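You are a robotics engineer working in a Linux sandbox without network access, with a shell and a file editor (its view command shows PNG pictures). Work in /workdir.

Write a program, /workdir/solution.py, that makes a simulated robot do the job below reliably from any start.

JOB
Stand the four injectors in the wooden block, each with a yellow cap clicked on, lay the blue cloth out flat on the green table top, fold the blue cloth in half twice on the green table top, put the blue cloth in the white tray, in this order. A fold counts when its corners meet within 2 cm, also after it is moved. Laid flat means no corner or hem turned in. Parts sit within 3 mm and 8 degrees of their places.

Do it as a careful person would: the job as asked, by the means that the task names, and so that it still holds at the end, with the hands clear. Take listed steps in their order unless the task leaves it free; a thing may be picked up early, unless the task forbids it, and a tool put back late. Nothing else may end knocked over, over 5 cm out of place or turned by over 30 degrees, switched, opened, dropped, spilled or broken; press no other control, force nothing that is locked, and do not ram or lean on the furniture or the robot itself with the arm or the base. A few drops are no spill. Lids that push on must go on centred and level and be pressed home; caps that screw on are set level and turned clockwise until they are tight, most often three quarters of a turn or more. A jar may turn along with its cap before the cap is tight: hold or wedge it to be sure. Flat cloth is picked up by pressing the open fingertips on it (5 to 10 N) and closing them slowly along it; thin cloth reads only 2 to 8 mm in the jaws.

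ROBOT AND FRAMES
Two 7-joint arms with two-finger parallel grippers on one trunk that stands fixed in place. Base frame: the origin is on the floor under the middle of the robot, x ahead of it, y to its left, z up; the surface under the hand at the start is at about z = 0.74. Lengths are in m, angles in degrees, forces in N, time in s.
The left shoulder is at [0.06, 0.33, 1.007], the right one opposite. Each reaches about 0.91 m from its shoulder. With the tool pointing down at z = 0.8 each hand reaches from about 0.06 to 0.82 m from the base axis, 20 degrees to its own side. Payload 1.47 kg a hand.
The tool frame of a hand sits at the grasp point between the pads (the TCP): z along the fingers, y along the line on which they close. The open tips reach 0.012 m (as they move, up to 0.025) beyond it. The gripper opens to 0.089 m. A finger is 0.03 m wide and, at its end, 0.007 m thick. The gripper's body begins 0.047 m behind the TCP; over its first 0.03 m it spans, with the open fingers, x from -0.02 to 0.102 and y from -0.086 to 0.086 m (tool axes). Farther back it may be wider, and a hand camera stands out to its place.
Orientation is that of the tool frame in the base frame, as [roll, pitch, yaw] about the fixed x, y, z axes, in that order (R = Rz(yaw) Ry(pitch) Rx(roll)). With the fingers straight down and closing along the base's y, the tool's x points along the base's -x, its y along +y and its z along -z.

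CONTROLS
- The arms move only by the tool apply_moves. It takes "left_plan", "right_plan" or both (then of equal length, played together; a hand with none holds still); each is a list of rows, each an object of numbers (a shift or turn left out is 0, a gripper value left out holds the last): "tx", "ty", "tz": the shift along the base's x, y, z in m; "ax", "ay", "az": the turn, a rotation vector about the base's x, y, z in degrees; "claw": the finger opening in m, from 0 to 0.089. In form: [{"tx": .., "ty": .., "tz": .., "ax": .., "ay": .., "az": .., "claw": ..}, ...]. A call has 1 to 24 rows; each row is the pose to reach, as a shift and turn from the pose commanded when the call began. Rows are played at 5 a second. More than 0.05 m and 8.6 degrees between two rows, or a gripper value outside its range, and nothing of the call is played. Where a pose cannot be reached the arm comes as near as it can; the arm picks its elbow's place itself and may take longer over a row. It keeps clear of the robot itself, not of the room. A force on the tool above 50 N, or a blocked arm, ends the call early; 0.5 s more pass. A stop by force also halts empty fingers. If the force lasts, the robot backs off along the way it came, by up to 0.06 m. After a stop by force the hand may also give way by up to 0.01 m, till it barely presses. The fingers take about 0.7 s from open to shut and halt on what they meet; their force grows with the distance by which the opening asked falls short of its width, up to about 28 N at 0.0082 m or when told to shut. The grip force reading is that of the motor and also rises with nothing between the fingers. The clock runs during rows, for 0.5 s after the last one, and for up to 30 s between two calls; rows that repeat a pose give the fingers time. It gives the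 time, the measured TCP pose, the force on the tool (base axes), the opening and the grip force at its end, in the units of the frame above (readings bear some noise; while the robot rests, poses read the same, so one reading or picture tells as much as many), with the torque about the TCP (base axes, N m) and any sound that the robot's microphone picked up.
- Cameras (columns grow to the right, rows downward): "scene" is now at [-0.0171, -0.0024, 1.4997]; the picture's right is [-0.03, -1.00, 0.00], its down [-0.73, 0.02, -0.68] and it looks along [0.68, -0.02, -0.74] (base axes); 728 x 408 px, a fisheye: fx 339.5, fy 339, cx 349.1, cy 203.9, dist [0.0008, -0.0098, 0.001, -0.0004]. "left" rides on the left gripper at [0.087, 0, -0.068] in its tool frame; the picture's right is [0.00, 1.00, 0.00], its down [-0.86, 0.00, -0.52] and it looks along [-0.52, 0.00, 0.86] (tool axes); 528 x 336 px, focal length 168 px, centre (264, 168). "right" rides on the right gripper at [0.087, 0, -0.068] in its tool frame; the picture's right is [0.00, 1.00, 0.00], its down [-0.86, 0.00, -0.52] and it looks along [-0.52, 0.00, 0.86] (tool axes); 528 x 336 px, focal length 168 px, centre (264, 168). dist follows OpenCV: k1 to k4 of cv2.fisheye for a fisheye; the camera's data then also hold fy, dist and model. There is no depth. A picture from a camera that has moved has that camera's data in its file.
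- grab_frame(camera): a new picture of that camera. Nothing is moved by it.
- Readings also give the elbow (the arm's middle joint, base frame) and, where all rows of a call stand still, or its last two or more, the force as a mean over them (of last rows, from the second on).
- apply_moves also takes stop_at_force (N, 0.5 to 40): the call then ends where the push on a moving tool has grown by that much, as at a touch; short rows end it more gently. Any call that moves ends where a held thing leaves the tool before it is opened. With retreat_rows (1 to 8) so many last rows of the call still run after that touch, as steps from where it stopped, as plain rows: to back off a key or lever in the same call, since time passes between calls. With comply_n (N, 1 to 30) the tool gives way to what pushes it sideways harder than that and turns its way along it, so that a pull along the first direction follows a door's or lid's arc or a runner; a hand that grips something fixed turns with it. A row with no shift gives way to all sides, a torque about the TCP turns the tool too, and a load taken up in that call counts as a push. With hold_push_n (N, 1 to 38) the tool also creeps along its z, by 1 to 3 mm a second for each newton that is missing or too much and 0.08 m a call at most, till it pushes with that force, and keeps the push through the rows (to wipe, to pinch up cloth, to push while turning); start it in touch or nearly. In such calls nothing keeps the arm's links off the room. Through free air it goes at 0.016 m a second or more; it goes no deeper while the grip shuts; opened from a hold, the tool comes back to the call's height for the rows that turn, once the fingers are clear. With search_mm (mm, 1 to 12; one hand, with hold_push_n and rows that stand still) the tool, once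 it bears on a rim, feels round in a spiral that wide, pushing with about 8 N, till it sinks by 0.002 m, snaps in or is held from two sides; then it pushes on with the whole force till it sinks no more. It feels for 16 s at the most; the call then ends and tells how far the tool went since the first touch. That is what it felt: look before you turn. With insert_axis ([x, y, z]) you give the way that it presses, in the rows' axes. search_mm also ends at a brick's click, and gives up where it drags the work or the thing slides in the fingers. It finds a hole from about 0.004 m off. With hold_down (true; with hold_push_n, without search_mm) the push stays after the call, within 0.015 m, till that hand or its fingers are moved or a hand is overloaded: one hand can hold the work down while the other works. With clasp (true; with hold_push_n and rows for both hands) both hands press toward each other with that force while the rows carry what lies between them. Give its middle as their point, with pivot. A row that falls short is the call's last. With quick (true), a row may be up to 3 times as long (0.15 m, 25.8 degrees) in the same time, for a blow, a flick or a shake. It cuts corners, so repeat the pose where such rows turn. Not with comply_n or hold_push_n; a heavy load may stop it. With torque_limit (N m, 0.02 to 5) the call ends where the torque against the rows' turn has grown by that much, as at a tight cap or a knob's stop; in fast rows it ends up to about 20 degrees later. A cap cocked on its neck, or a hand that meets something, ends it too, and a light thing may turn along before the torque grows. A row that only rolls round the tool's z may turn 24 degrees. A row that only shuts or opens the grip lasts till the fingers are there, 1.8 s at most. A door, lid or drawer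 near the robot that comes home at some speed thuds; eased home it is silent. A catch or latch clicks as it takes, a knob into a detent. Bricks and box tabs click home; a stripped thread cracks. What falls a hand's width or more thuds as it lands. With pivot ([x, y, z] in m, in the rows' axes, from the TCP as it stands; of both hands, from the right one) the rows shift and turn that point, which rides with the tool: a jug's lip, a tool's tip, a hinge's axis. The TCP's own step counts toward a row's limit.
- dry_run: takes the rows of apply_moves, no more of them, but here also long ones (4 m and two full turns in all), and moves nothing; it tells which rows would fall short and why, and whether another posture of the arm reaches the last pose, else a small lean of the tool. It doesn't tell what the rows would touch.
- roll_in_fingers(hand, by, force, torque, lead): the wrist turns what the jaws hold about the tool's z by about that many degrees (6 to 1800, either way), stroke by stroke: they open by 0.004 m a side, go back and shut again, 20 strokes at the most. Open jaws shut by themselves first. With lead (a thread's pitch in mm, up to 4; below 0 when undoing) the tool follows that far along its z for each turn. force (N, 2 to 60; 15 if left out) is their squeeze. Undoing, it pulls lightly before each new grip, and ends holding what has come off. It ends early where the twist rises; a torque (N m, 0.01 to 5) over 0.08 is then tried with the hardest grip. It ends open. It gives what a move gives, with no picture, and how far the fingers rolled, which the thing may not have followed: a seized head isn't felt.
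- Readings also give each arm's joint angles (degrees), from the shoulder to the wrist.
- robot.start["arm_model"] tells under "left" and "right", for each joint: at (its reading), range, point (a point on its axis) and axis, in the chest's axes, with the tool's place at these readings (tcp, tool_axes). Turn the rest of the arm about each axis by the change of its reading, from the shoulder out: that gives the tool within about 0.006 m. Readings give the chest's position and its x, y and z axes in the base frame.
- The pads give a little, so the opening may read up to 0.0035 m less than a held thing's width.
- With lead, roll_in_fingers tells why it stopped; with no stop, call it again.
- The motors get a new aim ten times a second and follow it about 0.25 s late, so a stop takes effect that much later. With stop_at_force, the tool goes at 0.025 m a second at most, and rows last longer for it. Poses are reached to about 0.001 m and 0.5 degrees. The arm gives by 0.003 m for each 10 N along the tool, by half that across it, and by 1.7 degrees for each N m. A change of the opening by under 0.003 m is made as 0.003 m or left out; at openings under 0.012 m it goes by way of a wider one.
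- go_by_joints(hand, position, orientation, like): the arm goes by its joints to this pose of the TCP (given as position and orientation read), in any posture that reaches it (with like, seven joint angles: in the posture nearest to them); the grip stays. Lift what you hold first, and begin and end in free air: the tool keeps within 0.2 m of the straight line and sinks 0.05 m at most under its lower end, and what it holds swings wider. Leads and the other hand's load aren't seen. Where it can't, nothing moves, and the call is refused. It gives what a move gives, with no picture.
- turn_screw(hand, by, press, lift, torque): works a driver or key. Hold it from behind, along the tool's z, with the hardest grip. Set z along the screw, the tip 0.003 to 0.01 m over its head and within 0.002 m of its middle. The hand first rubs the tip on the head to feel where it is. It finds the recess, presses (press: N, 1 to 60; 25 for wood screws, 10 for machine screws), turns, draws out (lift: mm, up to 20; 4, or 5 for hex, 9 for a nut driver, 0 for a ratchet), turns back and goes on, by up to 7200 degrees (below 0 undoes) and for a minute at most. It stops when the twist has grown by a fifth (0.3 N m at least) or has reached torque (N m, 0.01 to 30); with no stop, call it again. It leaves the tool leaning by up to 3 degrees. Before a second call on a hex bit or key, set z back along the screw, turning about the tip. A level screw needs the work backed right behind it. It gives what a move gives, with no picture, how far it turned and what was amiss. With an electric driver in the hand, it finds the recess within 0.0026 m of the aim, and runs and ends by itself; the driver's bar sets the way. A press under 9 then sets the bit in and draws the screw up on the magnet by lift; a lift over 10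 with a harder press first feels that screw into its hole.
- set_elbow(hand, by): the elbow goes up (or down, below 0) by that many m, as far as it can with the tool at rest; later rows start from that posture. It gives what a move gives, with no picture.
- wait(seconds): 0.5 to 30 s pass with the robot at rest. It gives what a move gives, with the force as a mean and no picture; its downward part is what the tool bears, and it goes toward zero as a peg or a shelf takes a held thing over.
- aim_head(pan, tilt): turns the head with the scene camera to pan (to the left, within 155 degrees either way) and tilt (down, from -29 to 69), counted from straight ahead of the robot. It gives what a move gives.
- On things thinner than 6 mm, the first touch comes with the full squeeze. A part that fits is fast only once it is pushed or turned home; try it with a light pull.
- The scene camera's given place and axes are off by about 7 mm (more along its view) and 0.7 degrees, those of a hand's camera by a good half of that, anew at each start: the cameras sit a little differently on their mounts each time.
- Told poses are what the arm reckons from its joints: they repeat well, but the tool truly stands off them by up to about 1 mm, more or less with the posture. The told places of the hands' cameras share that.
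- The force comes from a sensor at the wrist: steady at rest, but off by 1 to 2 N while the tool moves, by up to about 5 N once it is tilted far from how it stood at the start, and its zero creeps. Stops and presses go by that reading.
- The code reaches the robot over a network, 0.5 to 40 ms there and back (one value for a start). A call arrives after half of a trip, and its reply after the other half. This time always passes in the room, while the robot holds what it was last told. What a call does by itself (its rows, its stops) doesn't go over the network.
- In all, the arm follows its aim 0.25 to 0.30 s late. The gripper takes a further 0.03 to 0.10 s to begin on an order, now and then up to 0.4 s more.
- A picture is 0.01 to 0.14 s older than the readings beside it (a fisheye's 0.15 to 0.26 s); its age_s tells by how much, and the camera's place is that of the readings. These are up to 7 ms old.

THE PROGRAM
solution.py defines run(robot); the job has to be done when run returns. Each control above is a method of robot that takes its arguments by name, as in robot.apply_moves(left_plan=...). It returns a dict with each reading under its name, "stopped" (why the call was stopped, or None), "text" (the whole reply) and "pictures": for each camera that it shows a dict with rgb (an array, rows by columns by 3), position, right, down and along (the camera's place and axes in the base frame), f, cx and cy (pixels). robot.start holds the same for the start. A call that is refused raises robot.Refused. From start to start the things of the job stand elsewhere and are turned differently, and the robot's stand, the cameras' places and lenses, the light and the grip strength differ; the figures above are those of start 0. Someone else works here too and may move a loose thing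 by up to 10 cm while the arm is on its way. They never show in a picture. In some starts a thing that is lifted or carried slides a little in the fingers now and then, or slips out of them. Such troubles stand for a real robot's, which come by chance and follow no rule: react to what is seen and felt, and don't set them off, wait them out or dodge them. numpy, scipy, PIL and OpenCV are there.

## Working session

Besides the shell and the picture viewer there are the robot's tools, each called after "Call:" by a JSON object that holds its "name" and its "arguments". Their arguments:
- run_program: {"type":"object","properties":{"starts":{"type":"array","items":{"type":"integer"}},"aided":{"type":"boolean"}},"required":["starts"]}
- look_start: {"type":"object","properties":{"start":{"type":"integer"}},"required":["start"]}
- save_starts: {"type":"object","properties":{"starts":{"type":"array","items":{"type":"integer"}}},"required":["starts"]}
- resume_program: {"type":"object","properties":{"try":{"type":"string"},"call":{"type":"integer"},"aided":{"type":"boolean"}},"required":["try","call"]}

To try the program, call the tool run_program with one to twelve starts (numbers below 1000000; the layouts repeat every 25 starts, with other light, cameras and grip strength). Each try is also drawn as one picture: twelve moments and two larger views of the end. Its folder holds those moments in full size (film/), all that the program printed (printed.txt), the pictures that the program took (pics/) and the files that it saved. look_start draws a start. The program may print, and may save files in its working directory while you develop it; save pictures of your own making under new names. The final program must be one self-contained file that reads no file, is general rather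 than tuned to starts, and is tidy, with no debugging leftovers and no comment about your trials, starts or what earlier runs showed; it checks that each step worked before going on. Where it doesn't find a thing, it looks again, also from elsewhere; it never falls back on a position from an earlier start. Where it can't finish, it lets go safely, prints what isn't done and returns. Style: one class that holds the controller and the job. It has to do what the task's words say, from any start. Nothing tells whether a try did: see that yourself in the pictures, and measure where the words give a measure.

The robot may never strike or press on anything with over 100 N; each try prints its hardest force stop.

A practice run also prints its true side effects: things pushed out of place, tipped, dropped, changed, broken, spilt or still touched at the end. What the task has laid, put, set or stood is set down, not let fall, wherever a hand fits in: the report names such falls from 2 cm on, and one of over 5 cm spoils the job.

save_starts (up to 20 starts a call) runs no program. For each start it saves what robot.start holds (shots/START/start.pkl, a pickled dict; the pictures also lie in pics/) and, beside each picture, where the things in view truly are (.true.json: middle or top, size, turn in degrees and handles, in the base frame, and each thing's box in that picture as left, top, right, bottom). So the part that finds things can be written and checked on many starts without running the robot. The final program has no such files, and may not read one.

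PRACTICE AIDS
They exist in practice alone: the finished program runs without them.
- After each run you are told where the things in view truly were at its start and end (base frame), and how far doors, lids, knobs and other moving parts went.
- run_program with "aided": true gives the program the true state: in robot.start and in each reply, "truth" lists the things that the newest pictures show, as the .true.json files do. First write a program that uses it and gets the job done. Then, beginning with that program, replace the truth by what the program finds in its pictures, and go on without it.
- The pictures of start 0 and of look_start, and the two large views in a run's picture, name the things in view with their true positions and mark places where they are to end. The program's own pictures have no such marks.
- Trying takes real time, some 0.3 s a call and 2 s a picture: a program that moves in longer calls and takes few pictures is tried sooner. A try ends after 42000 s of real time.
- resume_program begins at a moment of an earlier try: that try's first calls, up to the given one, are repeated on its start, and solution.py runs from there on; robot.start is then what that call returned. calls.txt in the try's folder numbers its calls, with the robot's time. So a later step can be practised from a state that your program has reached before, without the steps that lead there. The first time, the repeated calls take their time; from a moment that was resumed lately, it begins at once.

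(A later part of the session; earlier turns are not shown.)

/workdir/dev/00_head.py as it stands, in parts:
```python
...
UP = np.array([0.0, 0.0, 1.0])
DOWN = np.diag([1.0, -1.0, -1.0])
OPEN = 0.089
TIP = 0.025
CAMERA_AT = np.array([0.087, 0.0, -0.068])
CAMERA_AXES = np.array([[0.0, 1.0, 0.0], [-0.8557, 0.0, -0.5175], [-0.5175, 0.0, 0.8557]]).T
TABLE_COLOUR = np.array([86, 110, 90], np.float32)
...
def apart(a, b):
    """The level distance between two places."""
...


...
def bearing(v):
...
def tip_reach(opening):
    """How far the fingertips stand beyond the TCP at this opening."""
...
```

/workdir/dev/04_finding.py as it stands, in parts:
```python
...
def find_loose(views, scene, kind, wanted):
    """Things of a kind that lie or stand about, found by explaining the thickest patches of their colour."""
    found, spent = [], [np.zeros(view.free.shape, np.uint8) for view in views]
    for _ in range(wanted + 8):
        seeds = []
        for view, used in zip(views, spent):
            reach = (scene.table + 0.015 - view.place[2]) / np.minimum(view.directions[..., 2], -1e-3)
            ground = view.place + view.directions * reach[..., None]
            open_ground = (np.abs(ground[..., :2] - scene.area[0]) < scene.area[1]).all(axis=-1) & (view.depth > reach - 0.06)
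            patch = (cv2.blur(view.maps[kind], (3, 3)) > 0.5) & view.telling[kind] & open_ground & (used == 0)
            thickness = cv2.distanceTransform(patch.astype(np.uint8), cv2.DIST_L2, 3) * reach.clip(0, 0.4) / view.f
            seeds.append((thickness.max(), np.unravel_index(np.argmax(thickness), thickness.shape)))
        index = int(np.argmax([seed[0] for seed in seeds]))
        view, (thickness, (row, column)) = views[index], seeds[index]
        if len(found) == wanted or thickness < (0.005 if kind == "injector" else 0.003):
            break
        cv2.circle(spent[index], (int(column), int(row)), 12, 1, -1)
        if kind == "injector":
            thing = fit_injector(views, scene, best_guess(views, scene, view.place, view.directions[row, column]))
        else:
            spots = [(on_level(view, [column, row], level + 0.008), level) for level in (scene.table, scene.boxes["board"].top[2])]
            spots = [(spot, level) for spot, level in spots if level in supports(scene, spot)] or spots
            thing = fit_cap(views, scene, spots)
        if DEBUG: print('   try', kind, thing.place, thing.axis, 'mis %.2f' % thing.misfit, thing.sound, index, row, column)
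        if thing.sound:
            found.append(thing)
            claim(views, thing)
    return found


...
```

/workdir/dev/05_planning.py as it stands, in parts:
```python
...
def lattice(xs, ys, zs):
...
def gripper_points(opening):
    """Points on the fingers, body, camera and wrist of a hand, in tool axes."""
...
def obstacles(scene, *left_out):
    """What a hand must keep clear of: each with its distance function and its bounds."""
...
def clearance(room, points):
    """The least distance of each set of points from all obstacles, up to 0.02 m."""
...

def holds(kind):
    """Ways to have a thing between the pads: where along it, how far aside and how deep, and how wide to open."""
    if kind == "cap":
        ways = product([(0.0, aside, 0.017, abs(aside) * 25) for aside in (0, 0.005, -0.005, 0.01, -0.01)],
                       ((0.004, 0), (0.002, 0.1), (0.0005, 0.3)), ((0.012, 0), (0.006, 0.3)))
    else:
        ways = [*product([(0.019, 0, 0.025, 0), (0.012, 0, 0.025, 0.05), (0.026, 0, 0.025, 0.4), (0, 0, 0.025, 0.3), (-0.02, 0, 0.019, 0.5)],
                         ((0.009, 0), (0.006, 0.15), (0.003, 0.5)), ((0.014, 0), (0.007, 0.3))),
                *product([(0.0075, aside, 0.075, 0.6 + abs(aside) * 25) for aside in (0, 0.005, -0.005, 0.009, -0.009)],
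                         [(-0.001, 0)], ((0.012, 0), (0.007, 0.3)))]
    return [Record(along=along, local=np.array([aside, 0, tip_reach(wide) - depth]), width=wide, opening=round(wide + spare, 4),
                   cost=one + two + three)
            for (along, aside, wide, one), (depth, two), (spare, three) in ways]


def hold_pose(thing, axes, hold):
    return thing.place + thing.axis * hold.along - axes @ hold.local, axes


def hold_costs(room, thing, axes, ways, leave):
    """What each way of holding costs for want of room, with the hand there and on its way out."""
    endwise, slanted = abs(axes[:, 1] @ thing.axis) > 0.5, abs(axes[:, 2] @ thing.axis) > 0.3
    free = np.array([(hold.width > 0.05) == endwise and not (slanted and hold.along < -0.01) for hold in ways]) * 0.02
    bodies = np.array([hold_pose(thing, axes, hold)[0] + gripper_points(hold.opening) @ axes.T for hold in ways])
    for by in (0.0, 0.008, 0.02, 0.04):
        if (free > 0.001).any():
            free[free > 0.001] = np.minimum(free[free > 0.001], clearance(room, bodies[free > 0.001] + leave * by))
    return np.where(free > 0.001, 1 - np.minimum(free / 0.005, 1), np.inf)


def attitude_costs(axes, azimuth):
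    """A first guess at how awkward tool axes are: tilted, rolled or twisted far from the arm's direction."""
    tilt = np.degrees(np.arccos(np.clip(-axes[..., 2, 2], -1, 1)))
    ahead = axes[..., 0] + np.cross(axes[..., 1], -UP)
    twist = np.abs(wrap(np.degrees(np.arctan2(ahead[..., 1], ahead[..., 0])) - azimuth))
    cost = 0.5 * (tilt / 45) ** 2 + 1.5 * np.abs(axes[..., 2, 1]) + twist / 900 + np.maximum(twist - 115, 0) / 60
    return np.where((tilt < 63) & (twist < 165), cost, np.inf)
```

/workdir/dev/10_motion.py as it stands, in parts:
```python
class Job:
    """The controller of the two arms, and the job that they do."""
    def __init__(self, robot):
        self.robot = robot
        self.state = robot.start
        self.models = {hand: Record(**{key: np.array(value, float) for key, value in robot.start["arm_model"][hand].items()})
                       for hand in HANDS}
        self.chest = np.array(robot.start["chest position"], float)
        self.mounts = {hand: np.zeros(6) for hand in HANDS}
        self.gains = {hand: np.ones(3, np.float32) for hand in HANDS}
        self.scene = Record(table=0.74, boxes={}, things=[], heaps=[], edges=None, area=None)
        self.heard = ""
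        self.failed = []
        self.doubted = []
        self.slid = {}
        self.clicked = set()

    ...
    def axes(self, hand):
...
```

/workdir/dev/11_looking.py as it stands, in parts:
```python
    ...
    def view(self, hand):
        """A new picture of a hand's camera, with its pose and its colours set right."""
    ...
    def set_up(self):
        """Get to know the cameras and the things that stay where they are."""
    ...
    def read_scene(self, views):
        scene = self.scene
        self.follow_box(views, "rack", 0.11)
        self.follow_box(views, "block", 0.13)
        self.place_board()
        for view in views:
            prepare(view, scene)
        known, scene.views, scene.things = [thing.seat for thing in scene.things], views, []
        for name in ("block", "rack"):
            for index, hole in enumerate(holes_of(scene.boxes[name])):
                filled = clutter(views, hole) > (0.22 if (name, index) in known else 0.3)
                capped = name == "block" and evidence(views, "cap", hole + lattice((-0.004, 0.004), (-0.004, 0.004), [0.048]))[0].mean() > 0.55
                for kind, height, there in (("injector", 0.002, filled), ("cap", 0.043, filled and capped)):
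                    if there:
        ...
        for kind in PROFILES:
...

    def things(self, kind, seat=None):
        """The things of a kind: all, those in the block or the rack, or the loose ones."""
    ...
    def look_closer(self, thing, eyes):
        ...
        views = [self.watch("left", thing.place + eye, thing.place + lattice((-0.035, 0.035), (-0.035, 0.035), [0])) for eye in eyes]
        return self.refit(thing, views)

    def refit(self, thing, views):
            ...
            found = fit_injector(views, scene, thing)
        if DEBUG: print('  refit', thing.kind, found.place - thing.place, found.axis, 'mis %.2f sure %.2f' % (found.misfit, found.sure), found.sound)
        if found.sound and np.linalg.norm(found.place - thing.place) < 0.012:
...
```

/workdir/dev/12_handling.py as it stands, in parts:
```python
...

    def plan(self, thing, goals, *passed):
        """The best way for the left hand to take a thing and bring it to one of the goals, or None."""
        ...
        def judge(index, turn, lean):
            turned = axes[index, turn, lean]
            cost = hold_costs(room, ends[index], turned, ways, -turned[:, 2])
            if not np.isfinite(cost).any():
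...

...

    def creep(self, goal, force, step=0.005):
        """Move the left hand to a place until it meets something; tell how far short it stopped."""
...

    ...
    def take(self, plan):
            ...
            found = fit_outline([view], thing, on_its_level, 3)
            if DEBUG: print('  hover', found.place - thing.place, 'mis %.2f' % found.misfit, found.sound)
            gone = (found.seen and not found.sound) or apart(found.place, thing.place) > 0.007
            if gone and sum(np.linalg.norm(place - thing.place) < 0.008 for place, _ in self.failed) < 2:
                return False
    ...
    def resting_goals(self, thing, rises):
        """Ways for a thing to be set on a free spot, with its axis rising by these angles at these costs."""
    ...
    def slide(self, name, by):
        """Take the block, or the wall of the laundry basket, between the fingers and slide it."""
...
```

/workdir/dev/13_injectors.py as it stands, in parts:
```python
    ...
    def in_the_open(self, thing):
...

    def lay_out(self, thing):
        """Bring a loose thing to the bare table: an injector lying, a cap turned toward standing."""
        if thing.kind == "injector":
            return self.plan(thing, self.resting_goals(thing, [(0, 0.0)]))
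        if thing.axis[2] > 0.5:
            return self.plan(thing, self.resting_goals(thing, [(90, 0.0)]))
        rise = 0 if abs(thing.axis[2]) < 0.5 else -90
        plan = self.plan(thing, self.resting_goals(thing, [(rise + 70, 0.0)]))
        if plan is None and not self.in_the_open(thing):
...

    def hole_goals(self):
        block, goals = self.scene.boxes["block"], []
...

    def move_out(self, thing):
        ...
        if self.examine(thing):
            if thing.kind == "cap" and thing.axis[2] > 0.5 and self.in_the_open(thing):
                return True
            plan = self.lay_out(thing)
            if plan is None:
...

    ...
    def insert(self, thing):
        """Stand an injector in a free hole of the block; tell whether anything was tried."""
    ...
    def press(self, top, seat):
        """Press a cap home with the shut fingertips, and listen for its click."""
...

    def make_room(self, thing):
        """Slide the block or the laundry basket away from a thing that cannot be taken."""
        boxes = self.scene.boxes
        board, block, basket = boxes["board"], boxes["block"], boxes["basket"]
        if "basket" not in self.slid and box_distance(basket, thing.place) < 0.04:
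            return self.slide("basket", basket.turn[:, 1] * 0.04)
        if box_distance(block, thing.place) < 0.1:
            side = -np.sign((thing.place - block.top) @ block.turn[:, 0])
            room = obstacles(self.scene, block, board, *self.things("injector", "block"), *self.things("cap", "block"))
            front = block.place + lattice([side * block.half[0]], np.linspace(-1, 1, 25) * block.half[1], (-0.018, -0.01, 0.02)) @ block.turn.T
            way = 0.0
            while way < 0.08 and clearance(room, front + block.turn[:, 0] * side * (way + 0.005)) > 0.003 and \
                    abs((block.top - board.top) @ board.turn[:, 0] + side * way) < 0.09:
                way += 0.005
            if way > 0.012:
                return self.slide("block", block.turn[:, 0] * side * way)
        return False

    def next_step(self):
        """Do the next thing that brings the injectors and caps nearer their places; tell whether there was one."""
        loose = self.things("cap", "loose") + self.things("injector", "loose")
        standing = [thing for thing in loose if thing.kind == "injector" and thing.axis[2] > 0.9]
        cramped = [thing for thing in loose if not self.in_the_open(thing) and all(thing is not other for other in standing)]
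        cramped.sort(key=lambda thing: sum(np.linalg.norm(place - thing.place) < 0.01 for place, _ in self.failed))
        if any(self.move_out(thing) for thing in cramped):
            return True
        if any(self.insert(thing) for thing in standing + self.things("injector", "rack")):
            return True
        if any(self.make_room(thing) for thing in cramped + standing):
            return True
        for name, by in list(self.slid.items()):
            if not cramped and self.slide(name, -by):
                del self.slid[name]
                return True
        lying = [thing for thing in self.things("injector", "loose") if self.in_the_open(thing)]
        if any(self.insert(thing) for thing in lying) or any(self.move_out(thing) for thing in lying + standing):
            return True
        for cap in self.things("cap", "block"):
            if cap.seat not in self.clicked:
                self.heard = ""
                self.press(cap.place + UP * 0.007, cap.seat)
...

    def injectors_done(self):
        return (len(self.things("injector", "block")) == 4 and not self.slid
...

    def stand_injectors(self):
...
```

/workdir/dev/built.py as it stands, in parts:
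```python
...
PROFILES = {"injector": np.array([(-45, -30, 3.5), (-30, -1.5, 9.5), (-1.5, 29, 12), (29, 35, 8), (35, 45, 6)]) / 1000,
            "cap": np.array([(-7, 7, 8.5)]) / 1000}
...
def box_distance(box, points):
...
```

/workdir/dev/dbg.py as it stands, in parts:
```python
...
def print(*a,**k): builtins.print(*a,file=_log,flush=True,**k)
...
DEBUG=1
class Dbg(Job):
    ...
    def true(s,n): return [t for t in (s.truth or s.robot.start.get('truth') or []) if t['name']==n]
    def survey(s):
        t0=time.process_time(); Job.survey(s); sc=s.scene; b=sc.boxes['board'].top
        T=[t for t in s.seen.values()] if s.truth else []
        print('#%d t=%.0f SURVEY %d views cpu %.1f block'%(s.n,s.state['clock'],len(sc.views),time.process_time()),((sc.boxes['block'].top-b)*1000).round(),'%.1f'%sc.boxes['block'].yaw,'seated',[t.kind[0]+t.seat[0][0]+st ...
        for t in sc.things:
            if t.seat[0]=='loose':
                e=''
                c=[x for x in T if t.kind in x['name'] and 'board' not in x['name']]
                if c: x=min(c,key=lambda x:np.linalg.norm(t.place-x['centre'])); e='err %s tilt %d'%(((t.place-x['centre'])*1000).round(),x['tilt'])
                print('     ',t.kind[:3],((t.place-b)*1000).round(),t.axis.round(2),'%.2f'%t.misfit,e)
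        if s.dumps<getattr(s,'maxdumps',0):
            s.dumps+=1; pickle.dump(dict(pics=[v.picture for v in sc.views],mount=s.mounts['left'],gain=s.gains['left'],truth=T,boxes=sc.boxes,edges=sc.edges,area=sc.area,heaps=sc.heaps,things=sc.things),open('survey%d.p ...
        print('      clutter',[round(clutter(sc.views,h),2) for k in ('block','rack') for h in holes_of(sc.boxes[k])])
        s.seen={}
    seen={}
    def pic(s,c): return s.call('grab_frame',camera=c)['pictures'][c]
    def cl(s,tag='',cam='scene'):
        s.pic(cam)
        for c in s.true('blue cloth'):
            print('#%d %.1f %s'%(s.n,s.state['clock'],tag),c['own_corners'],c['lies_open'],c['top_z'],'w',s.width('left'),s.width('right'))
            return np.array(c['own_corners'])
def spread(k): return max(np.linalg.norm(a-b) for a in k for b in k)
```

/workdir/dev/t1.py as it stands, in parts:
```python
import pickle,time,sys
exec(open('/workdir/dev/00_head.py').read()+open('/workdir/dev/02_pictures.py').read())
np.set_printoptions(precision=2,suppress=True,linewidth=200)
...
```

```bash
cd /workdir; cat > dev/ed.py <<'E'
def sub(f,a,b,n=1):
    f='/workdir/dev/'+f if not f.startswith('/') else f
    s=open(f).read(); assert a in s,(f,a); open(f,'w').write(s.replace(a,b) if n==0 else s.replace(a,b,n))
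def cut(f,a,b,new):
    f='/workdir/dev/'+f
    s=open(f).read(); i=s.index(a); k=s.index(b,i+1) if b else len(s); open(f,'w').write(s[:i]+new+s[k:])
E
python3 - <<'E'
exec(open('/workdir/dev/ed.py').read())
cut('05_planning.py','def holds(kind)','def hold_pose','''def holds(kind):
    """Ways to have a thing between the pads: across or endwise, where along it, how far aside, how deep, how wide."""
    asides = (0, 0.005, -0.005, 0.01, -0.01)
    if kind == "cap":
        spots = [(endwise, 0.0, aside, 0.014 if endwise else 0.017, 0.3 * endwise + abs(aside) * 25) for endwise in (0, 1) for aside in asides]
        ways = product(spots, ((0.004, 0), (0.002, 0.1), (0.0005, 0.3)), ((0.012, 0), (0.006, 0.3)))
    else:
        across = [(0, along, 0, wide, cost) for along, wide, cost in
                  ((0.019, 0.025, 0), (0.012, 0.025, 0.05), (0.026, 0.025, 0.4), (0, 0.025, 0.3), (-0.02, 0.019, 0.5))]
        ways = [*product(across, ((0.009, 0), (0.006, 0.15), (0.003, 0.5)), ((0.014, 0), (0.007, 0.3))),
                *product([(1, 0.0075, aside, 0.075, 0.9 + abs(aside) * 40) for aside in asides], [(-0.001, 0)], [(0.012, 0)])]
    return [Record(endwise=endwise, along=along, local=np.array([aside, 0, tip_reach(wide) - depth]), width=wide,
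                   opening=round(wide + spare, 4), cost=one + two + three)
            for (endwise, along, aside, wide, one), (depth, two), (spare, three) in ways]


''')
cut('05_planning.py','def hold_costs','def attitude_costs','''def hold_costs(room, thing, axes, ways, least):
    """What each way of holding costs for want of room, with the hand there and on its way out."""
    endwise, slanted = abs(axes[:, 1] @ thing.axis) > 0.5, abs(axes[:, 2] @ thing.axis) > 0.3
    free = np.array([hold.endwise == endwise and not (slanted and hold.along < -0.01) for hold in ways]) * 0.02
    bodies = np.array([hold_pose(thing, axes, hold)[0] + gripper_points(hold.opening) @ axes.T for hold in ways])
    for by in (0.0, 0.008, 0.02, 0.04):
        if (free > least).any():
            free[free > least] = np.minimum(free[free > least], clearance(room, bodies[free > least] - axes[:, 2] * by))
    return np.where(free > least, 1 - np.minimum(free / 0.005, 1), np.inf)


''')
F='12_handling.py'
sub(F,'def plan(self, thing, goals, *passed):','def plan(self, thing, goals):')
sub(F,'ways, -turned[:, 2])','ways, self.least_room)')
sub('10_motion.py','        self.failed = []\n','        self.least_room = ROOMY\n        self.failed = []\n')
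sub('00_head.py','TIP = 0.025\n','TIP = 0.025\nROOMY, TIGHT = 0.0028, 0.001\n')
F='13_injectors.py'
cut(F,'    def lay_out','    def hole_goals','''    def lay_out(self, thing):
        """A plan to set a loose thing on the bare table: as it lies, but a cap that is there already is turned up."""
        rise = 0 if thing.kind == "injector" or abs(thing.axis[2]) < 0.5 else 90 * np.sign(thing.axis[2])
        if thing.kind == "cap" and rise < 90 and self.in_the_open(thing):
            rise += 70
        return self.plan(thing, self.resting_goals(thing, [(rise, 0.0)]))

''')
sub(F,'''            if thing.kind == "cap" and thing.axis[2] > 0.5 and self.in_the_open(thing):
                return True
''','')
cut(F,'    def make_room','    def injectors_done','''    def make_room(self, thing):
        """Slide the block or the laundry basket away from a thing that cannot be taken."""
        boxes = self.scene.boxes
        board, block, basket = boxes["board"], boxes["block"], boxes["basket"]
        side, way = -np.sign((thing.place - block.top) @ block.turn[:, 0]), 0.0
        room = obstacles(self.scene, block, board, *self.things("injector", "block"), *self.things("cap", "block"))
        front = block.place + lattice([side * block.half[0]], np.linspace(-1, 1, 25) * block.half[1], (-0.018, -0.01, 0.02)) @ block.turn.T
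        while clearance(room, front + block.turn[:, 0] * side * (way + 0.005)) > 0.003 and \\
                abs((block.top - board.top) @ board.turn[:, 0] + side * way) < 0.07:
            way += 0.005
        slides = [("block", block.turn[:, 0] * side * way)] if way > 0.012 and box_distance(block, thing.place) < 0.09 else []
        if "basket" not in self.slid and box_distance(basket, thing.place) < 0.06:
            slides.insert(int(box_distance(basket, thing.place) > 0.03), ("basket", basket.turn[:, 1] * 0.04))
        return any(self.slide(name, by) for name, by in slides)

    def next_step(self):
        """Do the next thing that brings the injectors and caps nearer their places; tell whether there was one."""
        loose = sorted(self.things("cap", "loose") + self.things("injector", "loose"), key=lambda thing: self.failures(thing))
        standing = [thing for thing in loose if thing.kind == "injector" and thing.axis[2] > 0.9]
        lying = [thing for thing in loose if thing.kind == "cap" or thing.axis[2] <= 0.9]
        cramped = [thing for thing in lying if not self.in_the_open(thing)]
        for self.least_room in (ROOMY, TIGHT):
            if any(map(self.move_out, cramped)) or any(map(self.insert, standing + self.things("injector", "rack"))):
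                return True
            if any(map(self.make_room, cramped + standing)) or any(map(self.move_out, standing)):
                return True
        for name, by in list(self.slid.items()):
            if self.slide(name, -by):
                del self.slid[name]
                return True
        ready = {kind: [thing for thing in lying if thing.kind == kind and self.in_the_open(thing)] for kind in PROFILES}
        for self.least_room in (ROOMY, TIGHT):
            if any(map(self.insert, ready["injector"])) or any(map(self.move_out, ready["injector"])):
                return True
        for cap in self.things("cap", "block"):
            if cap.seat not in self.clicked:
                self.heard = ""
                self.press(cap.place + UP * 0.007, cap.seat)
                return True
        return any(map(self.put_on, ready["cap"]))

''')
sub(F,'key=lambda thing: self.failures(thing))','key=self.failures)')
F='12_handling.py'
sub(F,'''    def creep(self''','''    def failures(self, thing):
        """How often a hold on a thing has failed where it is now."""
        return sum(np.linalg.norm(place - thing.place) < 0.01 for place, _ in self.failed)

    def creep(self''')
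sub(F,'''if gone and sum(np.linalg.norm(place - thing.place) < 0.008 for place, _ in self.failed) < 2:''','if gone and self.failures(thing) < 2:')
F='11_looking.py'
sub(F,'(0.22 if (name, index) in known else 0.3)','(0.22 if (name, index) in known else 0.27)')
sub(F,'''        return self.refit(thing, views)
''','''        return self.refit(thing, views + sorted(scene.views, key=lambda view: apart(view.place, thing.place))[:2])
''')
E
cat > dev/e13.py <<'E'
def run(robot):
    j=Dbg(robot); j.limit=800
    try:
        j.set_up(); print({k:(b.top.round(3),round(b.yaw,1)) for k,b in j.scene.boxes.items()},j.scene.heaps and j.scene.heaps[0].top)
        j.stand_injectors(); print('DONE',j.n,j.state['clock'])
    except Exception:
        import traceback; print(traceback.format_exc())
E
python3 - <<'E'
exec(open('/workdir/dev/ed.py').read())
cut('dbg.py','    def survey(s):','    seen={}','''    def survey(s):
        Job.survey(s); sc=s.scene; b=sc.boxes['board'].top
        T=[t for t in s.seen.values()] if s.truth else []
        I=lambda v:'(%s)'%','.join('%d'%round(x) for x in v)
        out=[]
        for t in sc.things:
            if t.seat[0]=='loose':
                e=''
                c=[x for x in T if t.kind in x['name'] and 'board' not in x['name']]
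                if c:
                    x=min(c,key=lambda x:np.linalg.norm(t.place-x['centre'])); d=np.linalg.norm(t.place-x['centre'])
                    if d>0.0045: e+='!err%d'%(d*1000)
                    if abs(np.degrees(np.arccos(np.clip(t.axis[2],-1,1)))-x['tilt'])>8: e+='!tilt%d'%x['tilt']
                out.append(t.kind[0]+I((t.place-b)*1000)+('^' if t.axis[2]>.9 else 'v' if t.axis[2]<-.9 else '%d'%bearing(t.axis))+e)
        print('#%d S%d blk%s%.0f'%(s.n,len(sc.views),I((sc.boxes['block'].top-b)[:2]*1000),sc.boxes['block'].yaw),''.join(t.kind[0]+t.seat[0][0]+str(t.seat[1]) for t in sc.things if t.seat[0]!='loose'),*out)
        if s.dumps<getattr(s,'maxdumps',0) or len(sc.things)!=8 and s.dumps<3:
            s.dumps+=1; pickle.dump(dict(pics=[v.picture for v in sc.views],mount=s.mounts['left'],gain=s.gains['left'],truth=T,boxes=sc.boxes,edges=sc.edges,area=sc.area,heaps=sc.heaps,things=sc.things),open('survey%d.pkl'%s.n,'wb'))
        s.seen={}
    def take(s,p):
        A=lambda m:'(%d,%d,%d)'%tuple(Rotation.from_matrix(m@DOWN).as_euler('ZYX',degrees=True).round()); I=lambda v:'(%s)'%','.join('%d'%round(x*1000) for x in v); b=s.scene.boxes['board'].top
        print('  #%d TAKE'%s.n,p.thing.kind[0]+I(p.thing.place-b),'c%.1f'%p.cost,A(p.axes),'->',A(p.axes_there),I(p.goal.place-b),'E'*p.hold.endwise,I([p.hold.along,p.hold.local[0],p.hold.opening]))
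        return Job.take(s,p)
''')
import re
s=open('/workdir/dev/12_handling.py').read()
s=re.sub(r"        if DEBUG: print\('  plan'.*\n","",s)
s=s.replace("if DEBUG: print('  hover'","if DEBUG and (not found.sound or apart(found.place, thing.place) > 0.003): print('  hover'")
open('/workdir/dev/12_handling.py','w').write(s)
sub('11_looking.py',"if DEBUG: print('  refit'","if DEBUG and (not found.sound or np.linalg.norm(found.place - thing.place) > 0.003 or found.axis @ thing.axis < 0.99): print('  refit'")
sub('04_finding.py',"if DEBUG: print('   try'","if DEBUG > 1: print('   try'")
E
grep -n "DEBUG" dev/build.py; ./b.sh dev/e13.py
```

```text
(no output)
```

Call:
{"name": "run_program", "arguments": {"starts": [26,27,28,29,37,39], "aided": true}}

```text
start 26: the program ran to its end; ended at 800 s after 520 calls; force stops 0; side effects: none; picture: runs/027_start26/film.png
truly, at the start (base frame, m): tested injector middle [0.57, 0.344, 0.802], turned -90.0 degrees; tested injector middle [0.57, 0.298, 0.802], turned -90.0 degrees; tested injector middle [0.57, 0.252, 0.802], turned -90.0 degrees; tested injector middle [0.57, 0.206, 0.802], turned -90.0 degrees; yellow dust cap middle [0.528, 0.278, 0.759], turned -95.0 degrees; yellow dust cap middle [0.524, 0.373, 0.759], turned 161.0 degrees; yellow dust cap middle [0.529, 0.33, 0.759], turned 143.0 degrees; yellow dust cap middle [0.407, 0.355, 0.759], turned 63.0 degrees; blue cloth middle [0.413, -0.366, 0.757], its own corners [[0.519, -0.292, 0.741], [0.479, -0.402, 0.741], [0.343, -0.378, 0.741], [0.331, -0.284, 0.741]], 29% lying open; green table top top [0.67, 0.09, 0.74], turned -90.0 degrees; cloth tray top [0.74, 0.275, 0.744], turned -90.0 degrees; carrying block middle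 [0.472, 0.275, 0.777], turned -90.0 degrees; injector board middle [0.48, 0.275, 0.77], turned -90.0 degrees; red peg middle [0.685, -0.255, 0.746], turned -4.0 degrees; yellow peg middle [0.685, -0.305, 0.746], turned 5.0 degrees
truly, at the end (base frame, m): tested injector middle [0.498, 0.354, 0.804], turned -136.0 degrees; tested injector middle [0.498, 0.308, 0.804], turned -90.0 degrees; tested injector middle [0.498, 0.263, 0.804], turned -65.0 degrees; tested injector middle [0.496, 0.215, 0.804], turned -122.0 degrees; yellow dust cap middle [0.496, 0.215, 0.845], turned -118.0 degrees; yellow dust cap middle [0.498, 0.263, 0.845], turned 131.0 degrees; blue cloth middle [0.413, -0.366, 0.757], its own corners [[0.519, -0.292, 0.741], [0.479, -0.402, 0.741], [0.343, -0.378, 0.741], [0.331, -0.284, 0.741]], 29% lying open; green table top top [0.67, 0.09, 0.74], turned -90.0 degrees; cloth tray top [0.74, 0.275, 0.744], turned -90.0 degrees; carrying block middle [0.497, 0.285, 0.777], turned -91.0 degrees; injector board middle [0.48, 0.275, 0.77], turned -90.0 degrees; white tray middle [0.74, 0.275, 0.751], turned -90.0 degrees; red peg middle [0.685, -0.255, 0.746], turned -4.0 degrees; yellow peg middle [0.685, -0.305, 0.746], turned 5.0 degrees

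start 27: the program ran to its end; ended at 1254 s after 800 calls; force stops 0; side effects: none; picture: runs/027_start27/film.png
truly, at the start (base frame, m): tested injector middle [0.52, 0.394, 0.802], turned -90.0 degrees; tested injector middle [0.48, 0.324, 0.765], turned 97.0 degrees; tested injector middle [0.52, 0.302, 0.802], turned -90.0 degrees; tested injector middle [0.521, 0.179, 0.753], turned -173.0 degrees; yellow dust cap middle [0.368, 0.358, 0.759], turned 149.0 degrees; yellow dust cap middle [0.357, 0.415, 0.759], turned 63.0 degrees; yellow dust cap middle [0.311, 0.294, 0.759], turned 176.0 degrees; yellow dust cap middle [0.323, 0.23, 0.759], turned -57.0 degrees; blue cloth middle [0.406, -0.314, 0.758], its own corners [[0.52, -0.283, 0.758], [0.464, -0.36, 0.741], [0.353, -0.352, 0.741], [0.396, -0.221, 0.742]], 25% lying open; green table top top [0.62, 0.14, 0.74], turned -90.0 degrees; cloth tray top [0.728, 0.294, 0.744], turned -103.0 degrees; carrying block middle [0.422, 0.325, 0.777], turned -90.0 degrees; injector board middle [0.43, 0.325, 0.77], turned -90.0 degrees; red peg middle [0.635, -0.205, 0.746], turned -4.0 degrees; orange t-shirt middle [0.413, 0.605, 0.783], its own corners (two of the hem, then the upper outer ends) [[0.294, 0.605, 0.749], [0.452, 0.621, 0.745], [0.314, 0.489, 0.756], [0.336, 0.686, 0.749]], the middle of its top edge [0.541, 0.534, 0.746], 14% lying open; yellow peg middle [0.635, -0.255, 0.746], turned 5.0 degrees
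truly, at the end (base frame, m): tested injector middle [0.424, 0.394, 0.804], turned -88.0 degrees; tested injector middle [0.408, -0.041, 0.753], turned -47.0 degrees; tested injector middle [0.425, 0.348, 0.804], turned -44.0 degrees; tested injector middle [0.424, 0.303, 0.804], turned 89.0 degrees; yellow dust cap middle [0.48, 0.069, 0.747], turned 18.0 degrees; yellow dust cap middle [0.424, 0.394, 0.845], turned -153.0 degrees; yellow dust cap middle [0.425, 0.348, 0.845], turned -42.0 degrees; blue cloth middle [0.406, -0.314, 0.758], its own corners [[0.52, -0.283, 0.758], [0.464, -0.36, 0.741], [0.353, -0.352, 0.741], [0.396, -0.221, 0.742]], 25% lying open; green table top top [0.62, 0.14, 0.74], turned -90.0 degrees; cloth tray top [0.728, 0.294, 0.744], turned -103.0 degrees; carrying block middle [0.424, 0.325, 0.777], turned -90.0 degrees; injector board middle [0.43, 0.325, 0.77], turned -90.0 degrees; orange t-shirt middle [0.413, 0.605, 0.783], its own corners (two of the hem, then the upper outer ends) [[0.294, 0.605, 0.749], [0.452, 0.621, 0.745], [0.314, 0.489, 0.756], [0.336, 0.686, 0.749]], the middle of its top edge [0.541, 0.534, 0.746], 14% lying open; laundry tray middle [0.42, 0.597, 0.762], turned -90.0 degrees; white tray middle [0.728, 0.294, 0.751], turned -103.0 degrees

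start 28: the program ran to its end; ended at 1265 s after 800 calls; force stops 0; side effects: none; picture: runs/027_start28/film.png
truly, at the start (base frame, m): tested injector middle [0.525, 0.381, 0.784], turned -92.0 degrees; tested injector middle [0.354, 0.3, 0.765], turned 85.0 degrees; tested injector middle [0.52, 0.252, 0.802], turned -90.0 degrees; tested injector middle [0.478, 0.138, 0.753], turned -114.0 degrees; yellow dust cap middle [0.311, 0.306, 0.759], turned 75.0 degrees; yellow dust cap middle [0.28, 0.247, 0.749], turned 88.0 degrees; yellow dust cap middle [0.285, 0.384, 0.748], turned 47.0 degrees; yellow dust cap middle [0.306, 0.201, 0.759], turned -95.0 degrees; blue cloth middle [0.438, -0.409, 0.759], its own corners [[0.553, -0.391, 0.76], [0.475, -0.46, 0.741], [0.374, -0.438, 0.741], [0.451, -0.324, 0.744]], 23% lying open; green table top top [0.62, 0.09, 0.74], turned -90.0 degrees; cloth tray top [0.695, 0.215, 0.744], turned -92.0 degrees; carrying block middle [0.422, 0.275, 0.777], turned -90.0 degrees; injector board middle [0.43, 0.275, 0.77], turned -90.0 degrees; white tray middle [0.695, 0.215, 0.751], turned -92.0 degrees; orange t-shirt middle [0.413, 0.557, 0.783], its own corners (two of the hem, then the upper outer ends) [[0.294, 0.556, 0.749], [0.452, 0.573, 0.745], [0.315, 0.44, 0.756], [0.335, 0.637, 0.749]], the middle of its top edge [0.542, 0.486, 0.746], 14% lying open; laundry tray middle [0.42, 0.548, 0.762], turned -90.0 degrees
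truly, at the end (base frame, m): tested injector middle [0.42, 0.21, 0.804], turned -58.0 degrees; tested injector middle [0.422, 0.254, 0.804], turned 30.0 degrees; tested injector middle [0.421, 0.346, 0.804], turned -78.0 degrees; tested injector middle [0.421, 0.301, 0.804], turned -113.0 degrees; yellow dust cap middle [0.452, 0.067, 0.749], turned 56.0 degrees; yellow dust cap middle [0.435, -0.009, 0.749], turned 48.0 degrees; blue cloth middle [0.438, -0.409, 0.759], its own corners [[0.553, -0.391, 0.76], [0.475, -0.46, 0.741], [0.374, -0.438, 0.741], [0.451, -0.324, 0.744]], 23% lying open; green table top top [0.62, 0.09, 0.74], turned -90.0 degrees; cloth tray top [0.695, 0.215, 0.744], turned -92.0 degrees; white tray middle [0.695, 0.215, 0.751], turned -92.0 degrees; injector board middle [0.43, 0.275, 0.77], turned -90.0 degrees; carrying block middle [0.421, 0.278, 0.777], turned -90.0 degrees; red peg middle [0.635, -0.255, 0.746], turned -4.0 degrees; yellow peg middle [0.635, -0.305, 0.746], turned 5.0 degrees; peg tin middle [0.745, -0.275, 0.755], turned 0.0 degrees

start 29: the program ran to its end; ended at 1214 s after 800 calls; force stops 0; side effects: none; picture: runs/027_start29/film.png
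truly, at the start (base frame, m): tested injector middle [0.623, 0.387, 0.764], turned 27.0 degrees; tested injector middle [0.633, 0.459, 0.764], turned -16.0 degrees; tested injector middle [0.67, 0.352, 0.802], turned -90.0 degrees; tested injector middle [0.67, 0.306, 0.802], turned -90.0 degrees; yellow dust cap middle [0.485, 0.444, 0.759], turned -90.0 degrees; yellow dust cap middle [0.459, 0.243, 0.747], turned 0.0 degrees; yellow dust cap middle [0.487, 0.239, 0.747], turned 27.0 degrees; blue cloth middle [0.543, -0.251, 0.763], its own corners [[0.652, -0.252, 0.753], [0.571, -0.303, 0.741], [0.498, -0.261, 0.741], [0.58, -0.164, 0.742]], 22% lying open; green table top top [0.77, 0.19, 0.74], turned -90.0 degrees; cloth tray top [0.84, 0.375, 0.744], turned -90.0 degrees; carrying block middle [0.572, 0.375, 0.777], turned -90.0 degrees; injector board middle [0.58, 0.375, 0.77], turned -90.0 degrees; orange t-shirt middle [0.563, 0.658, 0.783], its own corners (two of the hem, then the upper outer ends) [[0.444, 0.657, 0.749], [0.601, 0.674, 0.745], [0.465, 0.542, 0.756], [0.485, 0.739, 0.749]], the middle of its top edge [0.692, 0.587, 0.746], 14% lying open; red peg middle [0.785, -0.155, 0.746], turned -4.0 degrees; laundry tray middle [0.57, 0.649, 0.762], turned -90.0 degrees; yellow peg middle [0.785, -0.205, 0.746], turned 5.0 degrees
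truly, at the end (base frame, m):

start 37: the program ran to its end; ended at 1198 s after 800 calls; force stops 0; side effects: none; picture: runs/027_start37/film.png
truly, at the start (base frame, m): tested injector middle [0.52, 0.394, 0.802], turned -90.0 degrees; tested injector middle [0.481, 0.395, 0.764], turned -161.0 degrees; tested injector middle [0.461, 0.345, 0.764], turned 0.0 degrees; tested injector middle [0.479, 0.264, 0.781], turned -53.0 degrees; yellow dust cap middle [0.346, 0.268, 0.759], turned -115.0 degrees; yellow dust cap middle [0.331, 0.433, 0.748], turned 0.0 degrees; yellow dust cap middle [0.31, 0.193, 0.747], turned -105.0 degrees; yellow dust cap middle [0.372, 0.409, 0.759], turned -101.0 degrees; blue cloth middle [0.447, -0.34, 0.76], its own corners [[0.555, -0.309, 0.747], [0.512, -0.403, 0.741], [0.356, -0.345, 0.741], [0.445, -0.255, 0.748]], 24% lying open; green table top top [0.62, 0.14, 0.74], turned -90.0 degrees; cloth tray top [0.723, 0.309, 0.744], turned -86.0 degrees; carrying block middle [0.418, 0.325, 0.777], turned -91.0 degrees; injector board middle [0.43, 0.325, 0.77], turned -90.0 degrees; orange t-shirt middle [0.413, 0.605, 0.783], its own corners (two of the hem, then the upper outer ends) [[0.294, 0.605, 0.749], [0.452, 0.621, 0.745], [0.314, 0.489, 0.756], [0.336, 0.686, 0.749]], the middle of its top edge [0.541, 0.534, 0.746], 14% lying open; white tray middle [0.723, 0.309, 0.751], turned -86.0 degrees; laundry tray middle [0.42, 0.597, 0.762], turned -90.0 degrees
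truly, at the end (base frame, m): tested injector middle [0.419, 0.394, 0.804], turned -87.0 degrees; tested injector middle [0.414, 0.302, 0.804], turned 109.0 degrees; tested injector middle [0.362, -0.065, 0.752], turned 127.0 degrees; tested injector middle [0.411, 0.256, 0.804], turned -35.0 degrees; yellow dust cap middle [0.362, 0.055, 0.747], turned -130.0 degrees; yellow dust cap middle [0.436, 0.024, 0.749], turned -68.0 degrees; yellow dust cap middle [0.406, 0.129, 0.747], turned -135.0 degrees; yellow dust cap middle [0.482, 0.098, 0.747], turned -133.0 degrees; blue cloth middle [0.447, -0.34, 0.76], its own corners [[0.555, -0.309, 0.747], [0.512, -0.403, 0.741], [0.356, -0.345, 0.741], [0.445, -0.255, 0.748]], 24% lying open; green table top top [0.62, 0.14, 0.74], turned -90.0 degrees; yellow peg middle [0.635, -0.255, 0.746], turned 5.0 degrees; carrying block middle [0.415, 0.325, 0.777], turned -93.0 degrees; injector board middle [0.43, 0.325, 0.77], turned -90.0 degrees; peg tin middle [0.745, -0.225, 0.755], turned 0.0 degrees

start 39: the program ran to its end; ended at 1297 s after 800 calls; force stops 0; side effects: none; picture: runs/027_start39/film.png
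truly, at the start (base frame, m): tested injector middle [0.57, 0.344, 0.802], turned -90.0 degrees; tested injector middle [0.398, 0.389, 0.753], turned -93.0 degrees; tested injector middle [0.539, 0.275, 0.764], turned 29.0 degrees; tested injector middle [0.541, 0.331, 0.764], turned -121.0 degrees; yellow dust cap middle [0.396, 0.32, 0.759], turned -52.0 degrees; yellow dust cap middle [0.352, 0.303, 0.759], turned -93.0 degrees; yellow dust cap middle [0.385, 0.252, 0.759], turned -90.0 degrees; blue cloth middle [0.466, -0.377, 0.759], its own corners [[0.584, -0.356, 0.76], [0.52, -0.441, 0.741], [0.421, -0.38, 0.741], [0.467, -0.29, 0.756]], 25% lying open; green table top top [0.67, 0.09, 0.74], turned -90.0 degrees; cloth tray top [0.77, 0.208, 0.744], turned -103.0 degrees; carrying block middle [0.469, 0.275, 0.777], turned -90.0 degrees; injector board middle [0.48, 0.275, 0.77], turned -90.0 degrees
truly, at the end (base frame, m): tested injector middle [0.545, -0.024, 0.752], turned -36.0 degrees; tested injector middle [0.539, 0.274, 0.764], turned 32.0 degrees; tested injector middle [0.41, -0.093, 0.753], turned 132.0 degrees; yellow dust cap middle [0.411, 0.004, 0.747], turned -97.0 degrees; yellow dust cap middle [0.411, 0.079, 0.747], turned -123.0 degrees; yellow dust cap middle [0.5, 0.08, 0.747], turned -105.0 degrees; yellow dust cap middle [0.588, 0.251, 0.759], turned -157.0 degrees; blue cloth middle [0.466, -0.377, 0.759], its own corners [[0.584, -0.356, 0.76], [0.52, -0.441, 0.741], [0.421, -0.38, 0.741], [0.467, -0.29, 0.756]], 25% lying open; green table top top [0.67, 0.09, 0.74], turned -90.0 degrees; cloth tray top [0.77, 0.208, 0.744], turned -103.0 degrees; carrying block middle [0.466, 0.276, 0.777], turned -94.0 degrees; injector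 board middle [0.48, 0.275, 0.77], turned -90.0 degrees; laundry tray middle [0.47, 0.555, 0.762], turned -90.0 degrees; white tray middle [0.77, 0.208, 0.751], turned -103.0 degrees; folded orange t-shirt middle [0.793, 0.541, 0.769], turned -89.0 degrees
```

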